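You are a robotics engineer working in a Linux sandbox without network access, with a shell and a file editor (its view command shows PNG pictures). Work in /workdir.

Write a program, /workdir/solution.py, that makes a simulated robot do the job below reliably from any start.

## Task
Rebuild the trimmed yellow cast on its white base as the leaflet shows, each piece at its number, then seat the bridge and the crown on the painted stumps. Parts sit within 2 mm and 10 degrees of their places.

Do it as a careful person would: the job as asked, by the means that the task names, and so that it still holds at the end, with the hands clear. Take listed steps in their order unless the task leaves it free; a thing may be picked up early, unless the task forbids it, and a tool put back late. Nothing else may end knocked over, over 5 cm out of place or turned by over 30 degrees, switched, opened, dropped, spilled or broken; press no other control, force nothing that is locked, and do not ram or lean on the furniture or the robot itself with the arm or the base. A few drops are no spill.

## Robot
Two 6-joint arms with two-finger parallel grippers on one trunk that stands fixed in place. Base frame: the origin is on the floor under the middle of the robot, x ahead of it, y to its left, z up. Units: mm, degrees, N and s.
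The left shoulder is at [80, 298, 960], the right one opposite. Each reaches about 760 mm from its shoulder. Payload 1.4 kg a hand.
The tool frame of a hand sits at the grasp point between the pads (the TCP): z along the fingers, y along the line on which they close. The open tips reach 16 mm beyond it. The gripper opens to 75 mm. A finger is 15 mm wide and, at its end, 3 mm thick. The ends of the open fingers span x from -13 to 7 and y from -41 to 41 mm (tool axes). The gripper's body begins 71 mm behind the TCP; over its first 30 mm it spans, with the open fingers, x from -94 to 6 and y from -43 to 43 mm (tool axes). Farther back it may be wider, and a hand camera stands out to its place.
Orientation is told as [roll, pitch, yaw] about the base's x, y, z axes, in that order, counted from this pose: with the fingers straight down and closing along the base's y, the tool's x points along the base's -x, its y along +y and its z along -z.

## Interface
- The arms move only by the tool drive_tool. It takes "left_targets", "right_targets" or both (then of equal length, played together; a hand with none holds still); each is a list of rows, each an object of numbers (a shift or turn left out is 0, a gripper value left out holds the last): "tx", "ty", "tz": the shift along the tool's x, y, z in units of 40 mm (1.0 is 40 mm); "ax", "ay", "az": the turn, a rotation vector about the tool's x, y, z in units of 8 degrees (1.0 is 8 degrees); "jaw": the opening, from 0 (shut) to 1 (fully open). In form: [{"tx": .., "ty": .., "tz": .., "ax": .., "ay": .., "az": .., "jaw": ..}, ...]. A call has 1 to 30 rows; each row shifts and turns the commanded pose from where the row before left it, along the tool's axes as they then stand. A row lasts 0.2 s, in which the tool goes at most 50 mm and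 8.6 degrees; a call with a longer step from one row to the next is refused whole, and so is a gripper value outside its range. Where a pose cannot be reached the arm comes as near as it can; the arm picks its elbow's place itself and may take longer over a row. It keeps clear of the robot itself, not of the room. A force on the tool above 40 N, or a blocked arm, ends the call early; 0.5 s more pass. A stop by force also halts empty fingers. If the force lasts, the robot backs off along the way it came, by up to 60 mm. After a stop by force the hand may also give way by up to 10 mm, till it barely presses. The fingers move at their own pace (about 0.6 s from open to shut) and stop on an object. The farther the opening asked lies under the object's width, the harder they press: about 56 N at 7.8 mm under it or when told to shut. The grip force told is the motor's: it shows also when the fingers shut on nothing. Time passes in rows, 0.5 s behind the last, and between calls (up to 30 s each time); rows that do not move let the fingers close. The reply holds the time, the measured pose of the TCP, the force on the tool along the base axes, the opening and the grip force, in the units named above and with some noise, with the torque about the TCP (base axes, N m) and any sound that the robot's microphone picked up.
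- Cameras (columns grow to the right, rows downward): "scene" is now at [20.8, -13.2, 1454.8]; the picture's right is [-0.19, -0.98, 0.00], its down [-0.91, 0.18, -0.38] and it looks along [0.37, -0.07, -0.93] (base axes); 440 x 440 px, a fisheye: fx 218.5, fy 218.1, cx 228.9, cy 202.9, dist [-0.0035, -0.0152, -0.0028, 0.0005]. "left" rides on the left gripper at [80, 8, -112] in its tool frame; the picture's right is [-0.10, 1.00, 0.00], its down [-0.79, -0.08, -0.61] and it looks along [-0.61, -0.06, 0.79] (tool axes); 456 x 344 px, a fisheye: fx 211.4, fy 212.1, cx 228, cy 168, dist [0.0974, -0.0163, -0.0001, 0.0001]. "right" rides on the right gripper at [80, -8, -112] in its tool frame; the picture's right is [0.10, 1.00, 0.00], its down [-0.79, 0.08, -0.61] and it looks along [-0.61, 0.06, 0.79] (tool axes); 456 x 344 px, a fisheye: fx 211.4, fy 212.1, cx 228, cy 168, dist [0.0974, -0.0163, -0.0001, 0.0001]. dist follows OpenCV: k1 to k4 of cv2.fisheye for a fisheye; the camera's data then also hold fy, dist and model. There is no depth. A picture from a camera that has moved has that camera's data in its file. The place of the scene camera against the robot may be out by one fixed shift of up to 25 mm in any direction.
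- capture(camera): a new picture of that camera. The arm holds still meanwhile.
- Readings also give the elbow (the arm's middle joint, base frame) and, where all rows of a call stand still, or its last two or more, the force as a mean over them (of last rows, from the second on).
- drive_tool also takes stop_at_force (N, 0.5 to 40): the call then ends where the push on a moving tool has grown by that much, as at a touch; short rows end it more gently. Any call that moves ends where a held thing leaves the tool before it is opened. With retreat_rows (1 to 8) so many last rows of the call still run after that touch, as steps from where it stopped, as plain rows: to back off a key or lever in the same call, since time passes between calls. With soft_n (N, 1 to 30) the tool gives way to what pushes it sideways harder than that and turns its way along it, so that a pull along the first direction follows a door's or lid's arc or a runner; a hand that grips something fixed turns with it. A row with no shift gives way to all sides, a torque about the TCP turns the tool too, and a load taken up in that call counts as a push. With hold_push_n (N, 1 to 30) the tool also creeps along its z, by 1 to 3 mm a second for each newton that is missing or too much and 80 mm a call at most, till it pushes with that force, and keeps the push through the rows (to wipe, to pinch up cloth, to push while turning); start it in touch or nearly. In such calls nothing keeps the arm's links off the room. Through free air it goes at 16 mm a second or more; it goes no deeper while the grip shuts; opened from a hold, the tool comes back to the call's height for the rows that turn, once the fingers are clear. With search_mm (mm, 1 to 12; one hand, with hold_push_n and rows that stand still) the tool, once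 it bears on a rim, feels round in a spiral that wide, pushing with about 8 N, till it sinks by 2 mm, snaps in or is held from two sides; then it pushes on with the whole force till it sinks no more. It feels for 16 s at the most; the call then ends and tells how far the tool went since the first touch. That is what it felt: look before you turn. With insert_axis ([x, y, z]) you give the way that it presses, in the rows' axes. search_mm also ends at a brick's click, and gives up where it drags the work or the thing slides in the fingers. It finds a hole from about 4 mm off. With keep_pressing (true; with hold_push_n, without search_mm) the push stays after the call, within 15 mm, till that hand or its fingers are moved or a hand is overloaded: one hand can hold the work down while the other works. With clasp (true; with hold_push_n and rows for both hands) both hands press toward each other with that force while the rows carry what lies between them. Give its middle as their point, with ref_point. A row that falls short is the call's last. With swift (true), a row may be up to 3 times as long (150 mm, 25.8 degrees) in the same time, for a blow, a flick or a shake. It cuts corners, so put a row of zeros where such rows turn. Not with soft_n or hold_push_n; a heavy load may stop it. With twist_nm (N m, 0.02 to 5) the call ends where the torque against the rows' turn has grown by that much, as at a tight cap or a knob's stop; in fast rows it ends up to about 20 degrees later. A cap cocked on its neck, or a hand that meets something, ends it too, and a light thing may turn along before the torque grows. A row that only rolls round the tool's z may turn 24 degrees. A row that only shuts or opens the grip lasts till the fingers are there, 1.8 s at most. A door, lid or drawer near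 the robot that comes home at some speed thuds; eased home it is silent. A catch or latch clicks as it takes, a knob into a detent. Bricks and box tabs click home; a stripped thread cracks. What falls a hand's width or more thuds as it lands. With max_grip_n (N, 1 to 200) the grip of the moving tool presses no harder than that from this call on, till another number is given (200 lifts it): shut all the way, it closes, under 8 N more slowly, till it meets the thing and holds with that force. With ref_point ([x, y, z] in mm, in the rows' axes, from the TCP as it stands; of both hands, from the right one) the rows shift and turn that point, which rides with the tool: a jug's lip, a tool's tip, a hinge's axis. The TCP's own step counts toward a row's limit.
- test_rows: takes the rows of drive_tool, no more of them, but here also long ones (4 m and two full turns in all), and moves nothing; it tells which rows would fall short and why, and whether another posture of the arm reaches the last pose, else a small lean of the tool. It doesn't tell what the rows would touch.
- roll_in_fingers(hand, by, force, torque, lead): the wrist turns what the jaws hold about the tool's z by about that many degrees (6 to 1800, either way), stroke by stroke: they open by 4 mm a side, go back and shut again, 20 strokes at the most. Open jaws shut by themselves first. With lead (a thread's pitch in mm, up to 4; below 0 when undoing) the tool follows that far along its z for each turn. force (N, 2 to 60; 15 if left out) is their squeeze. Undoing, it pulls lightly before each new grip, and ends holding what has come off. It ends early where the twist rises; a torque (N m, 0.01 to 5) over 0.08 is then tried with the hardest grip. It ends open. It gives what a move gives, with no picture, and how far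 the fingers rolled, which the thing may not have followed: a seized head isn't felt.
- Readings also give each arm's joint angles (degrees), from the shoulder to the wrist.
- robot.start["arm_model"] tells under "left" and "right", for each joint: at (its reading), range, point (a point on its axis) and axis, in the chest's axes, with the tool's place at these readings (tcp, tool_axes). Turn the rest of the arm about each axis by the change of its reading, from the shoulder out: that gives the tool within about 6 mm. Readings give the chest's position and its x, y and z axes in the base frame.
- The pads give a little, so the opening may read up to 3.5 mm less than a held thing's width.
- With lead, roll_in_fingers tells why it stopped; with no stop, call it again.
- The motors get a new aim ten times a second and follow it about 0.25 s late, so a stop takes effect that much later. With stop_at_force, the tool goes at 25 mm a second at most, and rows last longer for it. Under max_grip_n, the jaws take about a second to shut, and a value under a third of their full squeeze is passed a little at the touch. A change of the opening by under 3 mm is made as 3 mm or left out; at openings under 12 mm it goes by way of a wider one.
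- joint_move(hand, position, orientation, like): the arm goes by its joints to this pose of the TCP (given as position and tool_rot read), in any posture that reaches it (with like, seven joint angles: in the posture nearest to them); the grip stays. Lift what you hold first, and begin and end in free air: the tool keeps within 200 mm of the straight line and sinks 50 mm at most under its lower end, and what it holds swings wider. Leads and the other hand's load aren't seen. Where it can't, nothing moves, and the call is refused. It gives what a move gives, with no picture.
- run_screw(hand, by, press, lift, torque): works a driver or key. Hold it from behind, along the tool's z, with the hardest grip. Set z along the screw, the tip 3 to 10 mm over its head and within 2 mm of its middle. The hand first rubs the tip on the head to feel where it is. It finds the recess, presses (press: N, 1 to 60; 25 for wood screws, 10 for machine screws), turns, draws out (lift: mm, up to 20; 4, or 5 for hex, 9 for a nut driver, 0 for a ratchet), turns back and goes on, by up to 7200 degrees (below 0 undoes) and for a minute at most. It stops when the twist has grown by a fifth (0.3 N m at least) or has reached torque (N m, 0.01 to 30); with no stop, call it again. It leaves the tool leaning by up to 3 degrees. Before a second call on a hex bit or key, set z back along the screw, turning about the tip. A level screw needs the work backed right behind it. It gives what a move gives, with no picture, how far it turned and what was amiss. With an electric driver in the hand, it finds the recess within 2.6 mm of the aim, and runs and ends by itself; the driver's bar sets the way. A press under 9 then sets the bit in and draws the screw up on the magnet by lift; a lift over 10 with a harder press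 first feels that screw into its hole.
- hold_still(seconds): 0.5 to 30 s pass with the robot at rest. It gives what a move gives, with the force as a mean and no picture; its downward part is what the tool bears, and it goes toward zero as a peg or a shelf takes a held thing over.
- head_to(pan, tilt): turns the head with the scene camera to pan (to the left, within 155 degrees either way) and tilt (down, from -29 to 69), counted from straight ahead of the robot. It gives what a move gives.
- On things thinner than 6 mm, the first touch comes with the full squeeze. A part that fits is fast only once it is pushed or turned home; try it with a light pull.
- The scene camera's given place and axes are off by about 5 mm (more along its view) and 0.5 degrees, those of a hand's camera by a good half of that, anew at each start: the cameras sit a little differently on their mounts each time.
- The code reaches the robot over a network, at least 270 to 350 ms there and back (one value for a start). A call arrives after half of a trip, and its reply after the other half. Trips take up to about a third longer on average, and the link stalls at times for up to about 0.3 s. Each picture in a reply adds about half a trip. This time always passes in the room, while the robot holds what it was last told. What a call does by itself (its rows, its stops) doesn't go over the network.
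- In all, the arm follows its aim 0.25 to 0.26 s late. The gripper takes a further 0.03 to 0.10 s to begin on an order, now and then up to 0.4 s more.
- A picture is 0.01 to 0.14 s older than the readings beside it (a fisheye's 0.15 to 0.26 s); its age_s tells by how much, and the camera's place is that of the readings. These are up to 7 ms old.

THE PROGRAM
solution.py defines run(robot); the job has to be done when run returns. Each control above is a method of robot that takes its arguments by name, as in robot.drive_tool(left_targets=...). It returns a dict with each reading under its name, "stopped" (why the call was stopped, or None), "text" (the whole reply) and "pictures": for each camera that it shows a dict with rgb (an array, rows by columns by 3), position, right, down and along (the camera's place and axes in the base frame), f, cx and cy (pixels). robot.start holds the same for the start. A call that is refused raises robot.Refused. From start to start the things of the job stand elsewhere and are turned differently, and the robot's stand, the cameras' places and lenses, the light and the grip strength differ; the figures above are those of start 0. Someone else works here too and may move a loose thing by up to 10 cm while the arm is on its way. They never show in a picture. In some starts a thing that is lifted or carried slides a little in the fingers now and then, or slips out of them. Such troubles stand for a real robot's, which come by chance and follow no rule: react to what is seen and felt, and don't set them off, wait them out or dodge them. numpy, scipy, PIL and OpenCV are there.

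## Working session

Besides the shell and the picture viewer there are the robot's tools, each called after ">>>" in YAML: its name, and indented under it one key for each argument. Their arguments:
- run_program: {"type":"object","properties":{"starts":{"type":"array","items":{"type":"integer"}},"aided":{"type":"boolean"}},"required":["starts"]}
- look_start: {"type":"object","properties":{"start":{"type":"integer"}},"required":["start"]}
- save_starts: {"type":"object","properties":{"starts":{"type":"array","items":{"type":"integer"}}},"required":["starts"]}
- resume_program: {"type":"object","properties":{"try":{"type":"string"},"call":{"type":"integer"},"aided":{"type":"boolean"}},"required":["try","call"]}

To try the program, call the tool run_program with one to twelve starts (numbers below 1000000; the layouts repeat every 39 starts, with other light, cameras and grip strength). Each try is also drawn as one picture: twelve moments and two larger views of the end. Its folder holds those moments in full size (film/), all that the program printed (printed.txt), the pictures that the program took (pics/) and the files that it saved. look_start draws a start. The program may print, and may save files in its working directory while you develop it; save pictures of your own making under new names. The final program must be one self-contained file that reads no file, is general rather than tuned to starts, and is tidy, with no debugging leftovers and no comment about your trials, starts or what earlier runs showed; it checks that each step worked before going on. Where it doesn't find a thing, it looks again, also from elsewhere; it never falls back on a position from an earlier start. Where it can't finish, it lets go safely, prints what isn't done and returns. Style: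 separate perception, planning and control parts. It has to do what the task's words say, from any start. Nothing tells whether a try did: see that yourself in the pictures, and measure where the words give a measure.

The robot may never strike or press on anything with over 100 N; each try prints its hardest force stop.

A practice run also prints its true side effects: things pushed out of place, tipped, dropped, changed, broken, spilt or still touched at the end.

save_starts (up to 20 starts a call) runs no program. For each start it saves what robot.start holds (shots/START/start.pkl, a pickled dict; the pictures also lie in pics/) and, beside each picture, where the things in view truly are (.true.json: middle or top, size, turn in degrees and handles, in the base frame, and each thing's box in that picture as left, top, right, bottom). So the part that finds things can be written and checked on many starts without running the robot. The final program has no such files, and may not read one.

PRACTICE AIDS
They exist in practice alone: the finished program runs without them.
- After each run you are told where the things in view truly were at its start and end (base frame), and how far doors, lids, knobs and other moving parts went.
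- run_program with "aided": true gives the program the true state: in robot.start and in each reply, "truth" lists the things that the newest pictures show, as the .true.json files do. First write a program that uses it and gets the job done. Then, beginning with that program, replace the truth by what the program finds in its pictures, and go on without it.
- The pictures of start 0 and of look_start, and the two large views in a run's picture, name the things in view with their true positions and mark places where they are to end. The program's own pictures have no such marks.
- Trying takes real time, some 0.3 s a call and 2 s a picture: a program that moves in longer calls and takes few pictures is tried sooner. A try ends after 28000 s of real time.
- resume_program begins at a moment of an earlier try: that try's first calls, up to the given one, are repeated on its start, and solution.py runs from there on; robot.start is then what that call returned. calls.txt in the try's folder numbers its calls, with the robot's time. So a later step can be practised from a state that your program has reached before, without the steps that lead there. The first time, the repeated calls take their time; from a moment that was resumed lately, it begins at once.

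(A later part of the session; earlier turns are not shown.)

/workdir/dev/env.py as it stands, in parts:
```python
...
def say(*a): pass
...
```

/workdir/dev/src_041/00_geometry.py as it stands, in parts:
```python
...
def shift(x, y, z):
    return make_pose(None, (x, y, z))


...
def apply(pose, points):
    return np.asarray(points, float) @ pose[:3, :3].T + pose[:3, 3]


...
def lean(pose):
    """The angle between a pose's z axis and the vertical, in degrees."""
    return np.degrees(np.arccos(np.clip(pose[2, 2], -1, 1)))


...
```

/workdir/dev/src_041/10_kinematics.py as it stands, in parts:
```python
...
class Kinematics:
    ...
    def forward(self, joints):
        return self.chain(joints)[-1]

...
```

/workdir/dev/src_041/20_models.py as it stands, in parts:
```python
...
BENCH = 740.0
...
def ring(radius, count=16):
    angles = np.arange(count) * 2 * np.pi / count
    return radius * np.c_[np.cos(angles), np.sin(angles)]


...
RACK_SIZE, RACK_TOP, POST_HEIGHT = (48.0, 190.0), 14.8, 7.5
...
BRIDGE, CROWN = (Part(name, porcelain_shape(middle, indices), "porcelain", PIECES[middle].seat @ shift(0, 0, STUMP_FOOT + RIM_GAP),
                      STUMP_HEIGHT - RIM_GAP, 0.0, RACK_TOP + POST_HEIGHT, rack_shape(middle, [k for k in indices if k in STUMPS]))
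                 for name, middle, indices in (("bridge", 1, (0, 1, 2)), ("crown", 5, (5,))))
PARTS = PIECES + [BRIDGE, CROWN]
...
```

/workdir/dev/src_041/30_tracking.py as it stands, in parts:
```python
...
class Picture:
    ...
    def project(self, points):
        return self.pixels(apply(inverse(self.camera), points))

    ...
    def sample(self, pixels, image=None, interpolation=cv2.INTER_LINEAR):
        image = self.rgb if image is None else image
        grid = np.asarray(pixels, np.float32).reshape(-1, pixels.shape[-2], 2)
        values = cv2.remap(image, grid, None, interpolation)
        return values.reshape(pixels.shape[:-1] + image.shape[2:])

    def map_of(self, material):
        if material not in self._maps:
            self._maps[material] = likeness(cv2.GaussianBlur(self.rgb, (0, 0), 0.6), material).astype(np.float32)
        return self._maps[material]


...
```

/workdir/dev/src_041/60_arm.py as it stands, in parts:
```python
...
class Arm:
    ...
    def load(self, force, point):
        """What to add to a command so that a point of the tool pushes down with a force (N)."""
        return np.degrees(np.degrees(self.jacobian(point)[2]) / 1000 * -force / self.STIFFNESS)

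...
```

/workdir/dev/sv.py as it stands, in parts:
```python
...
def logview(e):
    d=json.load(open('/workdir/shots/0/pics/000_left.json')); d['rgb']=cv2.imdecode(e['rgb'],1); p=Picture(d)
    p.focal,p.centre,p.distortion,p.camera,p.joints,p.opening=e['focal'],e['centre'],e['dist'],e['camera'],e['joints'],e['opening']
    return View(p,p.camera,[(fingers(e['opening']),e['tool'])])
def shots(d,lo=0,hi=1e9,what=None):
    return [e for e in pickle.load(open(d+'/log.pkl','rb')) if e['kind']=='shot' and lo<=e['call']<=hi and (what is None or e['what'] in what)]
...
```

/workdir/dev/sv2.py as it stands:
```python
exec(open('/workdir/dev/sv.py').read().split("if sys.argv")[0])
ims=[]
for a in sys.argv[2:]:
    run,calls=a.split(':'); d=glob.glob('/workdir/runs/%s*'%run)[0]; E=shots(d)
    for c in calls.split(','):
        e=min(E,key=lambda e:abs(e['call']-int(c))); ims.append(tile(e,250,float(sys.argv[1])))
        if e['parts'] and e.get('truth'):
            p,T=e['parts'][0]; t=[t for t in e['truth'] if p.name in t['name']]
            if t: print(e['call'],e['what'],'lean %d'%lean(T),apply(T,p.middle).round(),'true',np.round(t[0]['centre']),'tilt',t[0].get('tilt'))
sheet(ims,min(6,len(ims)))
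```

```bash
cd /workdir && cat > dev/t_put2.py <<'E'
exec(open("dev/env.py").read())
for d in sorted(sum([glob.glob('runs/%s*'%a) for a in sys.argv[1:]],[])):
    L=pickle.load(open(d+'/log.pkl','rb')); S=[e for e in L if e['kind']=='shot' and e['parts'] and e.get('truth')]
    lines=open(d+'/say.txt').read().splitlines(); bad={int(l.split()[0]) for l in lines if len(l.split())==1}; out=[]
    for l in lines:
        a=l.split()
        if len(a)>1 and a[1]=='put':
            c=int(a[0]); h=[e for e in S if e['call']<c][-1]; p=h['parts'][0][0]; n=[e for e in S if c<e['call']<c+16 and e['what']=='sight']
            tr=lambda e:[t['tilt'] for t in e['truth'] if p.name in t['name']]
            flag=any(c<b<c+14 for b in bad); now=tr(n[0]) if n else []
            wrong=bool(now) and abs(now[0]-int(a[2]))>12
            out.append('%s%s'%(p.name[:3],a[2])+('[%d t%d held%s now%s %s]'%(c,np.degrees(np.arcsin(h['tool'][2,0])),tr(h),now,'F'*flag) if flag or wrong else ''))
    print(d[5:],' '.join(out)[:420])
E
python dev/t_put2.py 040 041; sed -n '/^6[5-9][0-9]/p;/^7[0-4][0-9]/p' runs/041_start1/say.txt | cut -c1-140
```

```text
040_start1 gap0 lon2
040_start11 red0 gap0 gre0[443 t-29 held[1] now[0] F]
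040_start12 red0 gap0
040_start14 lon2
040_start16 blu0[349 t1 held[2] now[90] F] blu90[438 t7 held[90] now[90] F] blu0 mol90 mol0
040_start3 red0 gap0 blu0 lon2 gre0 mol0
040_start7 gap0 blu0 mol90 mol0 bri0 bri0
040_start9 gre0
041_start1 red0 red90 red0 gap90 gap0 lon2 gre0 mol90 mol0[695 t-53 held[1] now[90] F] mol0 cro0
041_start11 red0 gap0 blu0 sho2 gre0 mol0 bri0
041_start12 red0 gap0 mol90 mol0[489 t-52 held[1] now[90] F] mol105[540 t-24 held[90] now[90] ] mol180[570 t-45 held[165] now[90] F] mol104[627 t-1 held[90] now[90] ] mol180[655 t-45 held[167] now[90] F] mol0 cro0
041_start13 mol0[362 t43 held[3] now[90] F] mol90[411 t35 held[89] now[90] F] mol0
041_start14 lon90[404 t23 held[91] now[116] F] lon90 lon90
041_start15 red0 gap0[209 t-30 held[1] now[180] F] gap180 gap150 gap90 gap90 gap0[380 t-53 held[13] now[180] F] gap150[429 t13 held[151] now[180] ] gap90 gap90 gap0 mol90 mol0 bri0 cro0
041_start16 
041_start19 gap0 mol90 mol0
041_start3 blu0 gre0 mol0 cro0
041_start9 mol90 mol0 cro0[574 t0 held[2] now[0] F] cro65[636 t-32 held[68] now[172] ] cro0[665 t-45 held[121] now[115] F] cro65[713 t-48 held[65] now[175] F] cro180[765 t-44 held[110] now[90] F] cro65[811 t10 held[92] now[90] F] cro0[909 t-22 held[90] now[90] F] cro65[969 t-48 held[92] now[90] F]
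655 pick molar piece right tilt 0 off 0.8 tries 0 [1.1 -1.2 0.8] w 14.0 13.2 sc 1.31 sank [-0.1 -0.2 0.1]
666 put 90 2 [1.4 1. -0.3 0. 0.1 -0.] 0.2
683 pick molar piece right tilt 37 off 0.2 tries 0 [0.7 0.9 -0.2] w 14.0 13.0 sc 1.17 sank [-0.2 -0.1 -0.4]
695 put 0 2 [1.3 0.5 -0.7 0.2 0.2 -0.1] 0.5
701
729 pick molar piece right tilt 37 off -0.4 tries 0 [0.8 0.9 -0.7] w 14.0 13.0 sc 1.10 sank [-0.5 0.1 0.2]
734
```

```bash
cd /workdir && cat > dev/t.py <<'E'
exec(open("dev/env.py").read())
L=pickle.load(open('runs/041_start1/log.pkl','rb')); K=Kinematics('right')
for e in L:
    if e['kind']=='send' and (729<=e['call']<=736 or 683<=e['call']<=688): print(e['call'],e['by'],len(e['commands']),e['was'].round(),e['commands'][-1].round(),e['now'].round(),K.forward(e['now'])[:3,3].round())
    if e['kind']=='send' and e['call']==733: print(e['commands'][:7].round()); print(K.forward(e['commands'][:7])[:,:3,3].round())
E
python dev/t.py | cut -c1-200
```

```text
683 set_fingers 8 [  2.  46. 111.  29.  54.  79.] [  1.  46. 111.  29.  54.  79.] [  1.  47. 111.  30.  54.  79.] [ 387. -160.  757.]
684 glide 9 [  1.  47. 111.  30.  54.  79.] [  1.  44. 111.  32.  54.  79.] [  1.  45. 111.  31.  54.  79.] [ 385. -160.  768.]
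685 glide 8 [  1.  45. 111.  31.  54.  79.] [  1.  42. 111.  34.  54.  79.] [  1.  42. 112.  34.  54.  79.] [ 384. -160.  782.]
687 glide 31 [  1.  42. 112.  33.  54.  79.] [  4.  33. 116.  34.  36. -94.] [  4.  32. 116.  34.  37. -93.] [ 386. -168.  797.]
688 glide 2 [  4.  32. 116.  34.  37. -93.] [  4.  33. 116.  34.  36. -94.] [  4.  33. 116.  34.  37. -94.] [ 386. -168.  797.]
729 set_fingers 8 [ -4.  36. 139.  -9.  53. 104.] [ -4.  36. 138.  -9.  53. 104.] [ -5.  36. 138.  -8.  53. 103.] [ 382. -191.  762.]
730 glide 9 [ -5.  36. 138.  -8.  53. 103.] [ -5.  33. 138.  -5.  53. 103.] [ -5.  33. 139.  -5.  53. 103.] [ 380. -191.  774.]
731 glide 8 [ -5.  33. 139.  -5.  53. 103.] [ -5.  29. 139.  -2.  53. 103.] [ -5.  29. 139.  -2.  53. 103.] [ 381. -192.  788.]
733 glide 27 [ -5.  30. 139.  -2.  53. 104.] [ 14.  16. 154. -45.  84.  -2.] [ -1.  24. 139.  -7.  61.  72.] [ 390. -191.  799.]
[[ -5.  29. 139.  -2.  53. 103.]
 [ -4.  28. 138.  -3.  54. 101.]
 [ -4.  28. 138.  -3.  55.  97.]
 [ -3.  27. 138.  -4.  56.  92.]
 [ -3.  26. 138.  -4.  57.  86.]
 [ -2.  25. 137.  -5.  59.  81.]
 [ -2.  24. 139.  -6.  60.  76.]]
[[ 381. -191.  789.]
 [ 389. -189.  795.]
 [ 390. -190.  796.]
 [ 392. -190.  798.]
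 [ 393. -190.  800.]
 [ 395. -190.  802.]
 [ 388. -190.  800.]]
736 glide 7 [ -1.  24. 139.  -7.  61.  72.] [ -1.  22. 138.  -4.  61.  72.] [ -2.  22. 138.  -4.  61.  72.] [ 392. -192.  809.]
```

```bash
cd /workdir && grep -n "def map_of" -B22 -A14 src/00_geometry.py | grep -v '^[0-9]*-$' | cut -c1-170 | tail -32; grep -n "^COLOURS" -A8 src/*.py | cut -c1-190; cat > dev/t_porc.py <<'E'
exec(open('/workdir/dev/sv.py').read().split("if sys.argv")[0])
for d in sorted(glob.glob('runs/04[01]_start*')):
    E=[e for e in shots(d,what=['sight']) if e['parts'][0][0].material=='porcelain' and e['guess'].racked]
    for P in (BRIDGE,CROWN):
        F=[e for e in E if e['parts'][0][0] is P]
        if not F: continue
        e=F[0]; v=logview(e); pic=v.picture; T=e['parts'][0][1]
        pts=apply(T,P.shape.points[P.shape.points[:,2]>3]); c=apply(T,P.middle); px=pic.project(c+0.6*(pts-c))[None]
        col=np.log(pic.sample(px)[0]+1); ch=lambda col:np.median(np.c_[col[:,0]-col[:,1],col[:,2]-col[:,1]],0).round(2)
        wp=pic.project(apply(shift(*c[:2],BENCH+RACK_TOP),np.c_[ring(16),np.zeros(16)]))[None]; wc=np.log(pic.sample(wp)[0]+1)
        print(d[5:],P.name[:3],'sc',np.round([f['score'] for f in F[:4]],2),'porc',ch(col),int(np.exp(np.median(col[:,1]))),'maps',[round(float(pic.sample(px,pic.map_of(m)).mean()),2) for m in('porcelain','wood')],'wood',ch(wc),int(np.exp(np.median(wc[:,1]))),[round(float(np.median(pic.sample(wp,pic.map_of(m)))),2) for m in('porcelain','wood')])
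E
python dev/t_porc.py | cut -c1-170
```

```text
040_start16 bri sc [0.5] porc [-0.01 -0.06] 64 maps [0.83, 0.02] wood [ 0.15 -0.22] 50 [0.47, 0.68]
040_start7 bri sc [0.76 0.83 0.87 0.98] porc [ 0.01 -0.07] 73 maps [0.95, 0.03] wood [ 0.16 -0.21] 64 [0.36, 0.64]
040_start7 cro sc [0.81 0.91 0.92 0.88] porc [ 0.04 -0.11] 62 maps [1.0, 0.06] wood [ 0.2  -0.27] 54 [0.13, 1.0]
041_start1 bri sc [0.64 0.99 0.99 1.03] porc [-0.   -0.07] 71 maps [0.9, 0.02] wood [ 0.14 -0.21] 49 [0.45, 0.69]
041_start1 cro sc [1.15 1.11 0.97 1.03] porc [ 0.03 -0.1 ] 70 maps [0.99, 0.04] wood [ 0.18 -0.23] 66 [0.25, 0.93]
041_start11 bri sc [0.55 0.87 1.05 1.09] porc [-0.01 -0.07] 71 maps [0.84, 0.07] wood [ 0.11 -0.17] 54 [0.57, 0.3]
041_start11 cro sc [0.46 0.63 0.52 0.94] porc [ 0.03 -0.06] 167 maps [0.99, 0.03] wood [ 0.13 -0.13] 109 [0.72, 0.26]
041_start12 bri sc [1.19 1.15 1.2  1.2 ] porc [ 0.04 -0.12] 80 maps [0.99, 0.05] wood [ 0.21 -0.29] 55 [0.09, 0.98]
041_start12 cro sc [0.82 0.9  0.97 0.97] porc [ 0.04 -0.1 ] 83 maps [0.99, 0.06] wood [ 0.18 -0.26] 52 [0.19, 0.95]
041_start13 bri sc [0.77 0.85 0.86 0.83] porc [-0.04 -0.06] 46 maps [0.67, 0.01] wood [ 0.13 -0.23] 39 [0.51, 0.49]
041_start13 cro sc [0.76 0.85 0.83 0.86] porc [ 0.03 -0.09] 78 maps [0.99, 0.04] wood [ 0.18 -0.26] 44 [0.2, 0.93]
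041_start15 bri sc [1.   1.06 1.01 1.07] porc [-0.01 -0.09] 56 maps [0.85, 0.02] wood [ 0.17 -0.29] 36 [0.18, 0.86]
041_start15 cro sc [1.05 0.94 1.06 1.08] porc [ 0.03 -0.11] 88 maps [1.0, 0.05] wood [ 0.19 -0.27] 77 [0.14, 0.99]
041_start19 bri sc [0.56 0.57 0.58 1.05] porc [-0.01 -0.05] 92 maps [0.85, 0.02] wood [ 0.14 -0.17] 57 [0.67, 0.43]
041_start19 cro sc [0.76 1.05 0.73 0.82] porc [ 0.05 -0.1 ] 119 maps [1.0, 0.06] wood [ 0.19 -0.19] 85 [0.25, 0.88]
041_start3 bri sc [0.87 0.88 0.84 0.85] porc [ 0.01 -0.09] 51 maps [0.96, 0.03] wood [ 0.15 -0.2 ] 41 [0.48, 0.62]
041_start3 cro sc [1.05 0.91 0.72 0.78] porc [ 0.02 -0.1 ] 72 maps [1.0, 0.04] wood [ 0.19 -0.25] 67 [0.15, 0.99]
041_start9 bri sc [0.84 0.91 1.04 0.88] porc [-0.01 -0.06] 72 maps [0.82, 0.02] wood [ 0.16 -0.24] 43 [0.34, 0.79]
041_start9 cro sc [1.06 1.07 1.   1.13] porc [ 0.05 -0.1 ] 101 maps [1.0, 0.05] wood [ 0.2  -0.23] 79 [0.17, 0.99]
```

```bash
cd /workdir && f=$(grep -ln "def map_of" src/*.py); echo $f; grep -n "def map_of" -A16 $f | cut -c1-170; grep -n '"porcelain": ' src/[0-3]*.py | cut -c1-200; grep -n "^class Shape" -A32 src/*.py | cut -d- -f3- | cut -c1-170 | grep -v '^$'
```

```text
src/30_tracking.py
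86:    def map_of(self, material):
87-        if material not in self._maps:
88-            self._maps[material] = likeness(cv2.GaussianBlur(self.rgb, (0, 0), 0.6), material).astype(np.float32)
89-        return self._maps[material]
90-
91-
92-def nudged(pose, change):
93-    """The pose shifted, and turned about its own origin, along the axes of its parent frame."""
94-    return make_pose(from_twist(change)[:3, :3] @ pose[:3, :3], pose[:3, 3] + change[:3])
95-
96-
97-def change_between(a, b):
98-    return np.r_[b[:3, 3] - a[:3, 3], Rotation.from_matrix(b[:3, :3] @ a[:3, :3].T).as_rotvec()]
99-
100-
101-def information(shifts, turns):
102-    """The information matrix of independent spreads in mm and in degrees."""
src/30_tracking.py:11:    "porcelain": ((0.05, -0.10), (0.10, 0.15)),
src/00_geometry.py:104:class Shape:
    """A rigid thing: a union of convex parts, with points sampled along its edges.
    parts are (points, material); marks are (outline, normal, material), for the patches
    that lie in a face, with their outline running anticlockwise about the normal.
    """
    def __init__(self, parts, marks=(), spacing=0.9):
        self.parts = [np.asarray(points, float) for points, _ in parts]
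        self.materials = [material for _, material in parts]
        self.marks = [(np.asarray(o, float), np.asarray(n, float), m) for o, n, m in marks]
        self.corners = np.vstack(self.parts + [outline for outline, _, _ in self.marks])
        self.planes, self.spheres, edges, first = [], [], [], 0
        for points, material in zip(self.parts, self.materials):
            hull = ConvexHull(points)
            self.planes.append(np.unique(hull.equations.round(5), axis=0))
            middle = middle_of(points)
            self.spheres.append((middle, np.linalg.norm(points - middle, axis=1).max()))
            for face, (triangle, others) in enumerate(zip(hull.simplices, hull.neighbors)):
                for k, other in enumerate(others):
                    n1, n2 = hull.equations[face, :3], hull.equations[other, :3]
                    if other > face and n1 @ n2 < 0.9995:
                        i, j = np.delete(triangle, k) + first
                        edges.append((i, j, n1, n2, material, len(self.planes) - 1))
            first += len(points)
        for outline, normal, material in self.marks:
            for k in range(len(outline)):
                edges.append((first + k, first + (k + 1) % len(outline), normal, normal, material, -1))
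            first += len(outline)
        self._sample(edges, spacing)
    def _sample(self, edges, spacing):
        rows = []
```

```bash
cd /workdir && sed -n 6,42p src/30_tracking.py | cut -c1-170 | grep -v '^$'; sed -n '/^def rack_shape/,/^PARTS/p' src/20_models.py | grep -v '^$' | cut -c1-170
```

```text
# Middle and spread of log(red / green) and log(blue / green), for each kind of surface.
CHROMA = {
    "yellow": ((0.11, -0.74), (0.15, 0.30)),
    "white": ((0.01, -0.02), (0.09, 0.11)),
    "porcelain": ((0.05, -0.10), (0.10, 0.15)),
    "bench": ((-0.20, -0.10), (0.10, 0.11)),
    "wood": ((0.21, -0.25), (0.09, 0.11)),
    "red": ((1.00, -0.20), (0.55, 0.30)),
    "green": ((-0.80, -0.50), (0.42, 0.28)),
    "blue": ((-0.50, 0.55), (0.35, 0.35)),
}
def likeness(rgb, material):
    """How far colours look like that surface, from 0 to 1; strong light bleaches the yellow."""
    middle, spread = CHROMA[material]
    rgb = np.maximum(rgb, 0) + 4
    red, blue = (np.log(rgb[..., channel] / rgb[..., 1]) - due for channel, due in zip((0, 2), middle))
    if material == "yellow":
        bleached = np.clip((rgb[..., 1] - 195) / 35, 0, 1)
        blue = np.minimum(blue, 0) + np.maximum(blue - 0.3 * bleached, 0) * (1 + 0.5 * bleached)
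    off = (red / spread[0]) ** 2 + (blue / spread[1]) ** 2
    darkest = 20 if np.hypot(*middle) < 0.5 else 8
    return np.clip((rgb.max(-1) - darkest) / 16, 0, 1) / (1 + (off / 1.2) ** 2)
class Picture:
    """A fisheye picture and the pose of its camera."""
    def __init__(self, data, white=(1, 1, 1)):
        self.rgb = np.asarray(data["rgb"], np.float32) / np.float32(white)
        self.focal = np.array([data["f"], data["fy"]])
        self.centre = np.array([data["cx"], data["cy"]])
        self.distortion = list(data["dist"])[::-1] + [1.0]
        axes = np.array([data["right"], data["down"], data["along"]]).T
        self.camera = make_pose(Rotation.from_matrix(axes).as_matrix(), data["position"])
def rack_shape(middle=None, indices=()):
    """The bit of a rack under a part, in that part's frame, with the posts for those porcelain teeth."""
    top = -POST_HEIGHT if indices else 0.0
    posts = [(apply(inverse(arch_pose(PEG_PLACES[middle])) @ arch_pose(PEG_PLACES[index]),
                    np.vstack([oblong(*STUMPS[index][1], z) for z in (top, 0)])), "porcelain") for index in indices]
    return Shape([(box((-20, -20, top - RACK_TOP), (20, 20, top)), "wood")] + posts, spacing=20)
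@dataclass(eq=False)
class Part:
    """A thing to be placed: its seat in the base's frame, and how high over that it enters.
    It stands upright on the plane z = -foot of its own frame. In a rack, its origin is at the height racked.
    """
    name: str
    shape: Shape
    material: str
    seat: np.ndarray
    entry: float
    foot: float
    racked: float
    rack: Shape
    def __post_init__(self):
        self.hull = self.shape.corners[ConvexHull(self.shape.corners).vertices]
        self.middle = middle_of(self.hull)
        self.wide = np.ptp(self.hull[:, 0]) > 20
        self.upright = shift(*-self.middle[:2], self.foot)
        self.rests = [self.upright] + [pose for pose in resting_poses(self.shape) if lean(pose) > 15][:9]
PIECES = [Part(name, piece_shape(index), "yellow", arch_pose(PEG_PLACES[index]), PEG_LENGTH, PEG_LENGTH, RACK_TOP, rack_shape())
          for index, name in enumerate(PIECE_NAMES)]
BRIDGE, CROWN = (Part(name, porcelain_shape(middle, indices), "porcelain", PIECES[middle].seat @ shift(0, 0, STUMP_FOOT + RIM_GAP),
                      STUMP_HEIGHT - RIM_GAP, 0.0, RACK_TOP + POST_HEIGHT, rack_shape(middle, [k for k in indices if k in STUMPS]))
                 for name, middle, indices in (("bridge", 1, (0, 1, 2)), ("crown", 5, (5,))))
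PARTS = PIECES + [BRIDGE, CROWN]
```

```bash
cd /workdir && cat > dev/t.py <<'E'
exec(open("dev/env.py").read())
for p in [PARTS[k] for k in (0,1,2,6,7,8)]: print(p.name[:4],' '.join('%d(%.1f,%.1f)'%(round(lean(r)),*r[2,:2]) for r in p.rests))
E
python dev/t.py; sed -n '/^4[89][0-9]/p;/^[56][0-9][0-9]/p' runs/041_start12/say.txt | cut -c1-110; python dev/sv2.py 40 041_start12:495,528,546,560,579,616,633,661
```

```text
red  0(0.0,0.0) 90(-1.0,-0.1) 90(1.0,-0.0) 90(-0.0,1.0) 90(0.0,-1.0) 180(-0.0,0.0) 122(0.0,-0.8) 121(0.0,0.9)
gap  0(0.0,0.0) 90(-1.0,-0.1) 90(1.0,-0.1) 90(-0.0,1.0) 90(0.0,-1.0) 180(-0.0,0.0) 150(-0.0,0.5) 150(0.0,-0.5)
blue 0(0.0,0.0) 90(-1.0,-0.1) 90(1.0,-0.1) 90(-0.0,1.0) 90(0.0,-1.0) 125(0.0,-0.8) 180(-0.0,0.0) 123(0.0,0.8)
mola 0(0.0,0.0) 90(-1.0,-0.0) 90(1.0,-0.1) 105(0.0,-1.0) 180(-0.0,0.0) 104(0.0,1.0)
brid 0(0.0,0.0) 179(0.0,0.0) 56(-0.1,0.8) 112(-0.0,-0.9) 117(0.1,0.9) 93(-0.0,-1.0) 93(0.1,1.0) 87(1.0,-0.1) 76(-1.0,-0.2)
crow 0(0.0,0.0) 180(-0.0,0.0) 106(-1.0,0.0) 106(1.0,0.0) 112(0.0,0.9) 112(0.0,-0.9) 65(0.0,0.9) 65(0.0,-0.9) 111(-0.4,0.8) 111(0.4,0.8)
489 put 0 1 [-0.3 -1.1 1.4 0. -0.3 0.1] 0.4
495
530 pick molar piece right tilt -23 off 1.3 tries 0 [0.4 0.1 0.4] w 9.9 9.0 sc 1.27 sank [0.4 0.2 0.3]
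536 slid [0.6 0.1 -4.1 -0.6 -0.2 -1.3]
540 put 105 1 [0.1 -1.2 5.7 0. 0. -0.1] -0.6
560 pick molar piece right tilt 30 off 2.5 tries 1 [0.5 -1. -0.3] w 9.9 8.8 sc 1.21 sank [0. 0.2 -0.]
570 put 180 1 [2.5 -1. 3.3 0.1 -0.4 -0.6] -0.4
579
588
617 pick molar piece right tilt -1 off 0.2 tries 0 [-2. -0.4 0.7] w 9.9 8.6 sc 1.36 sank [0.2 0.1 0.1]
627 put 104 1 [1.1 0.1 6.1 0.1 -0.1 -0.2] 0.2
645 pick molar piece left tilt 31 off 6.0 tries 0 [-0. 0.2 0.4] w 9.8 8.8 sc 1.17 sank [0.1 -0.2 0.3]
655 put 180 1 [2.5 -4. 7.8 -0. -0.1 -0.4] -0.2
661
691 pick molar piece right tilt -47 off 1.2 tries 1 [-0.2 -0.2 -0.1] w 9.1 8.4 sc 1.03 sank [-0.2 -0.1 -0.2]
495 sight lean 0 [ 443. -143.  755.] true [ 459. -132.  747.] tilt 90
527 sight lean 104 [ 461. -133.  749.] true [ 459. -132.  747.] tilt 90
546 sight lean 104 [ 444. -147.  749.] true [ 443. -147.  747.] tilt 90
559 sight lean 104 [ 445. -146.  750.] true [ 443. -147.  747.] tilt 90
579 sight lean 179 [ 401. -222.  748.] true [ 394. -224.  747.] tilt 90
616 sight lean 103 [ 396. -227.  749.] true [ 394. -224.  747.] tilt 90
633 sight lean 103 [394. -82. 745.] true [391. -84. 747.] tilt 90
661 sight lean 179 [ 402. -160.  757.] true [ 411. -156.  747.] tilt 90
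```

View /workdir/dev/a.png

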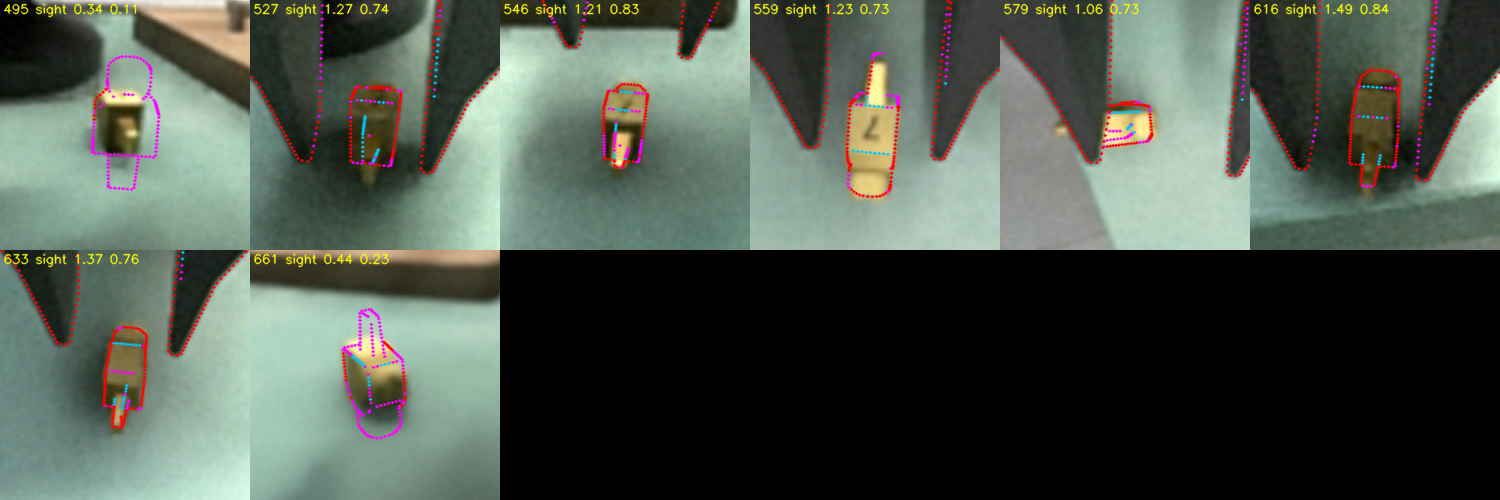

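```bash
cd /workdir && wc -l src/*.py && ls dev | tr '\n' ' ' | cut -c1-1500
```

```text
   178 src/00_geometry.py
    83 src/10_kinematics.py
   239 src/20_models.py
   269 src/30_tracking.py
    94 src/35_finding.py
    91 src/40_calibration.py
   295 src/45_survey.py
    72 src/47_following.py
   118 src/50_room.py
    99 src/55_routes.py
   364 src/57_grips.py
   207 src/60_arm.py
   276 src/70_job.py
   388 src/75_handling.py
   153 src/80_run.py
  2926 total
a.png arm_data.pkl arm_fit.py arm_fit2.py arm_fit3.py arm_fit4.py b.png base_fit.py base_mean.npy base_views.pkl c.png cal2.pkl cal2.py cal3.py cam006.pkl crop.py ed.py env.py ex.py exp_a.py exp_b.py exp_c.py exp_cal.py exp_d.py exp_e.py exp_f.py exp_fr.py exp_one.py exp_rep.py exp_run.py exp_s.py exp_t.py fit2.py fit3.py fit4.py fit5.py fit6.py fr_an.py harness.py init_views.pkl lib0.py mk.py mk.sh mkset.py mont.py o1.txt o2.txt p1.pkl p2.pkl p4.pkl p5.pkl p_crown.pkl p_die.pkl pm.py reach.py res_a.pkl res_b.pkl rs.py s3.pkl set.pkl src_036 src_038 src_040 src_041 src_041a sv.py sv2.py t.py t2.py t_all.py t_cal.py t_cases.py t_chk.py t_chk2.py t_dest.py t_ex.py t_facets.py t_false.py t_g.py t_held.py t_hid.py t_hv.py t_id.py t_moves.py t_near.py t_ng2.py t_nogrip.py t_noway.py t_opt.py t_opt2.py t_p2.py t_park.py t_plan.py t_porc.py t_put.py t_put2.py t_reach.py t_rel.py t_rest.py t_rests.py t_riv.py t_rough.py t_seat.py t_send.py t_send2.py t_send3.py t_seq.py t_set.py t_setv.py t_sight.py t_sights.py t_slide.py t_stray.py t_surv.py t_track.py tab.py tr.py vis0.py vs.py xlib.py zv.py 
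```

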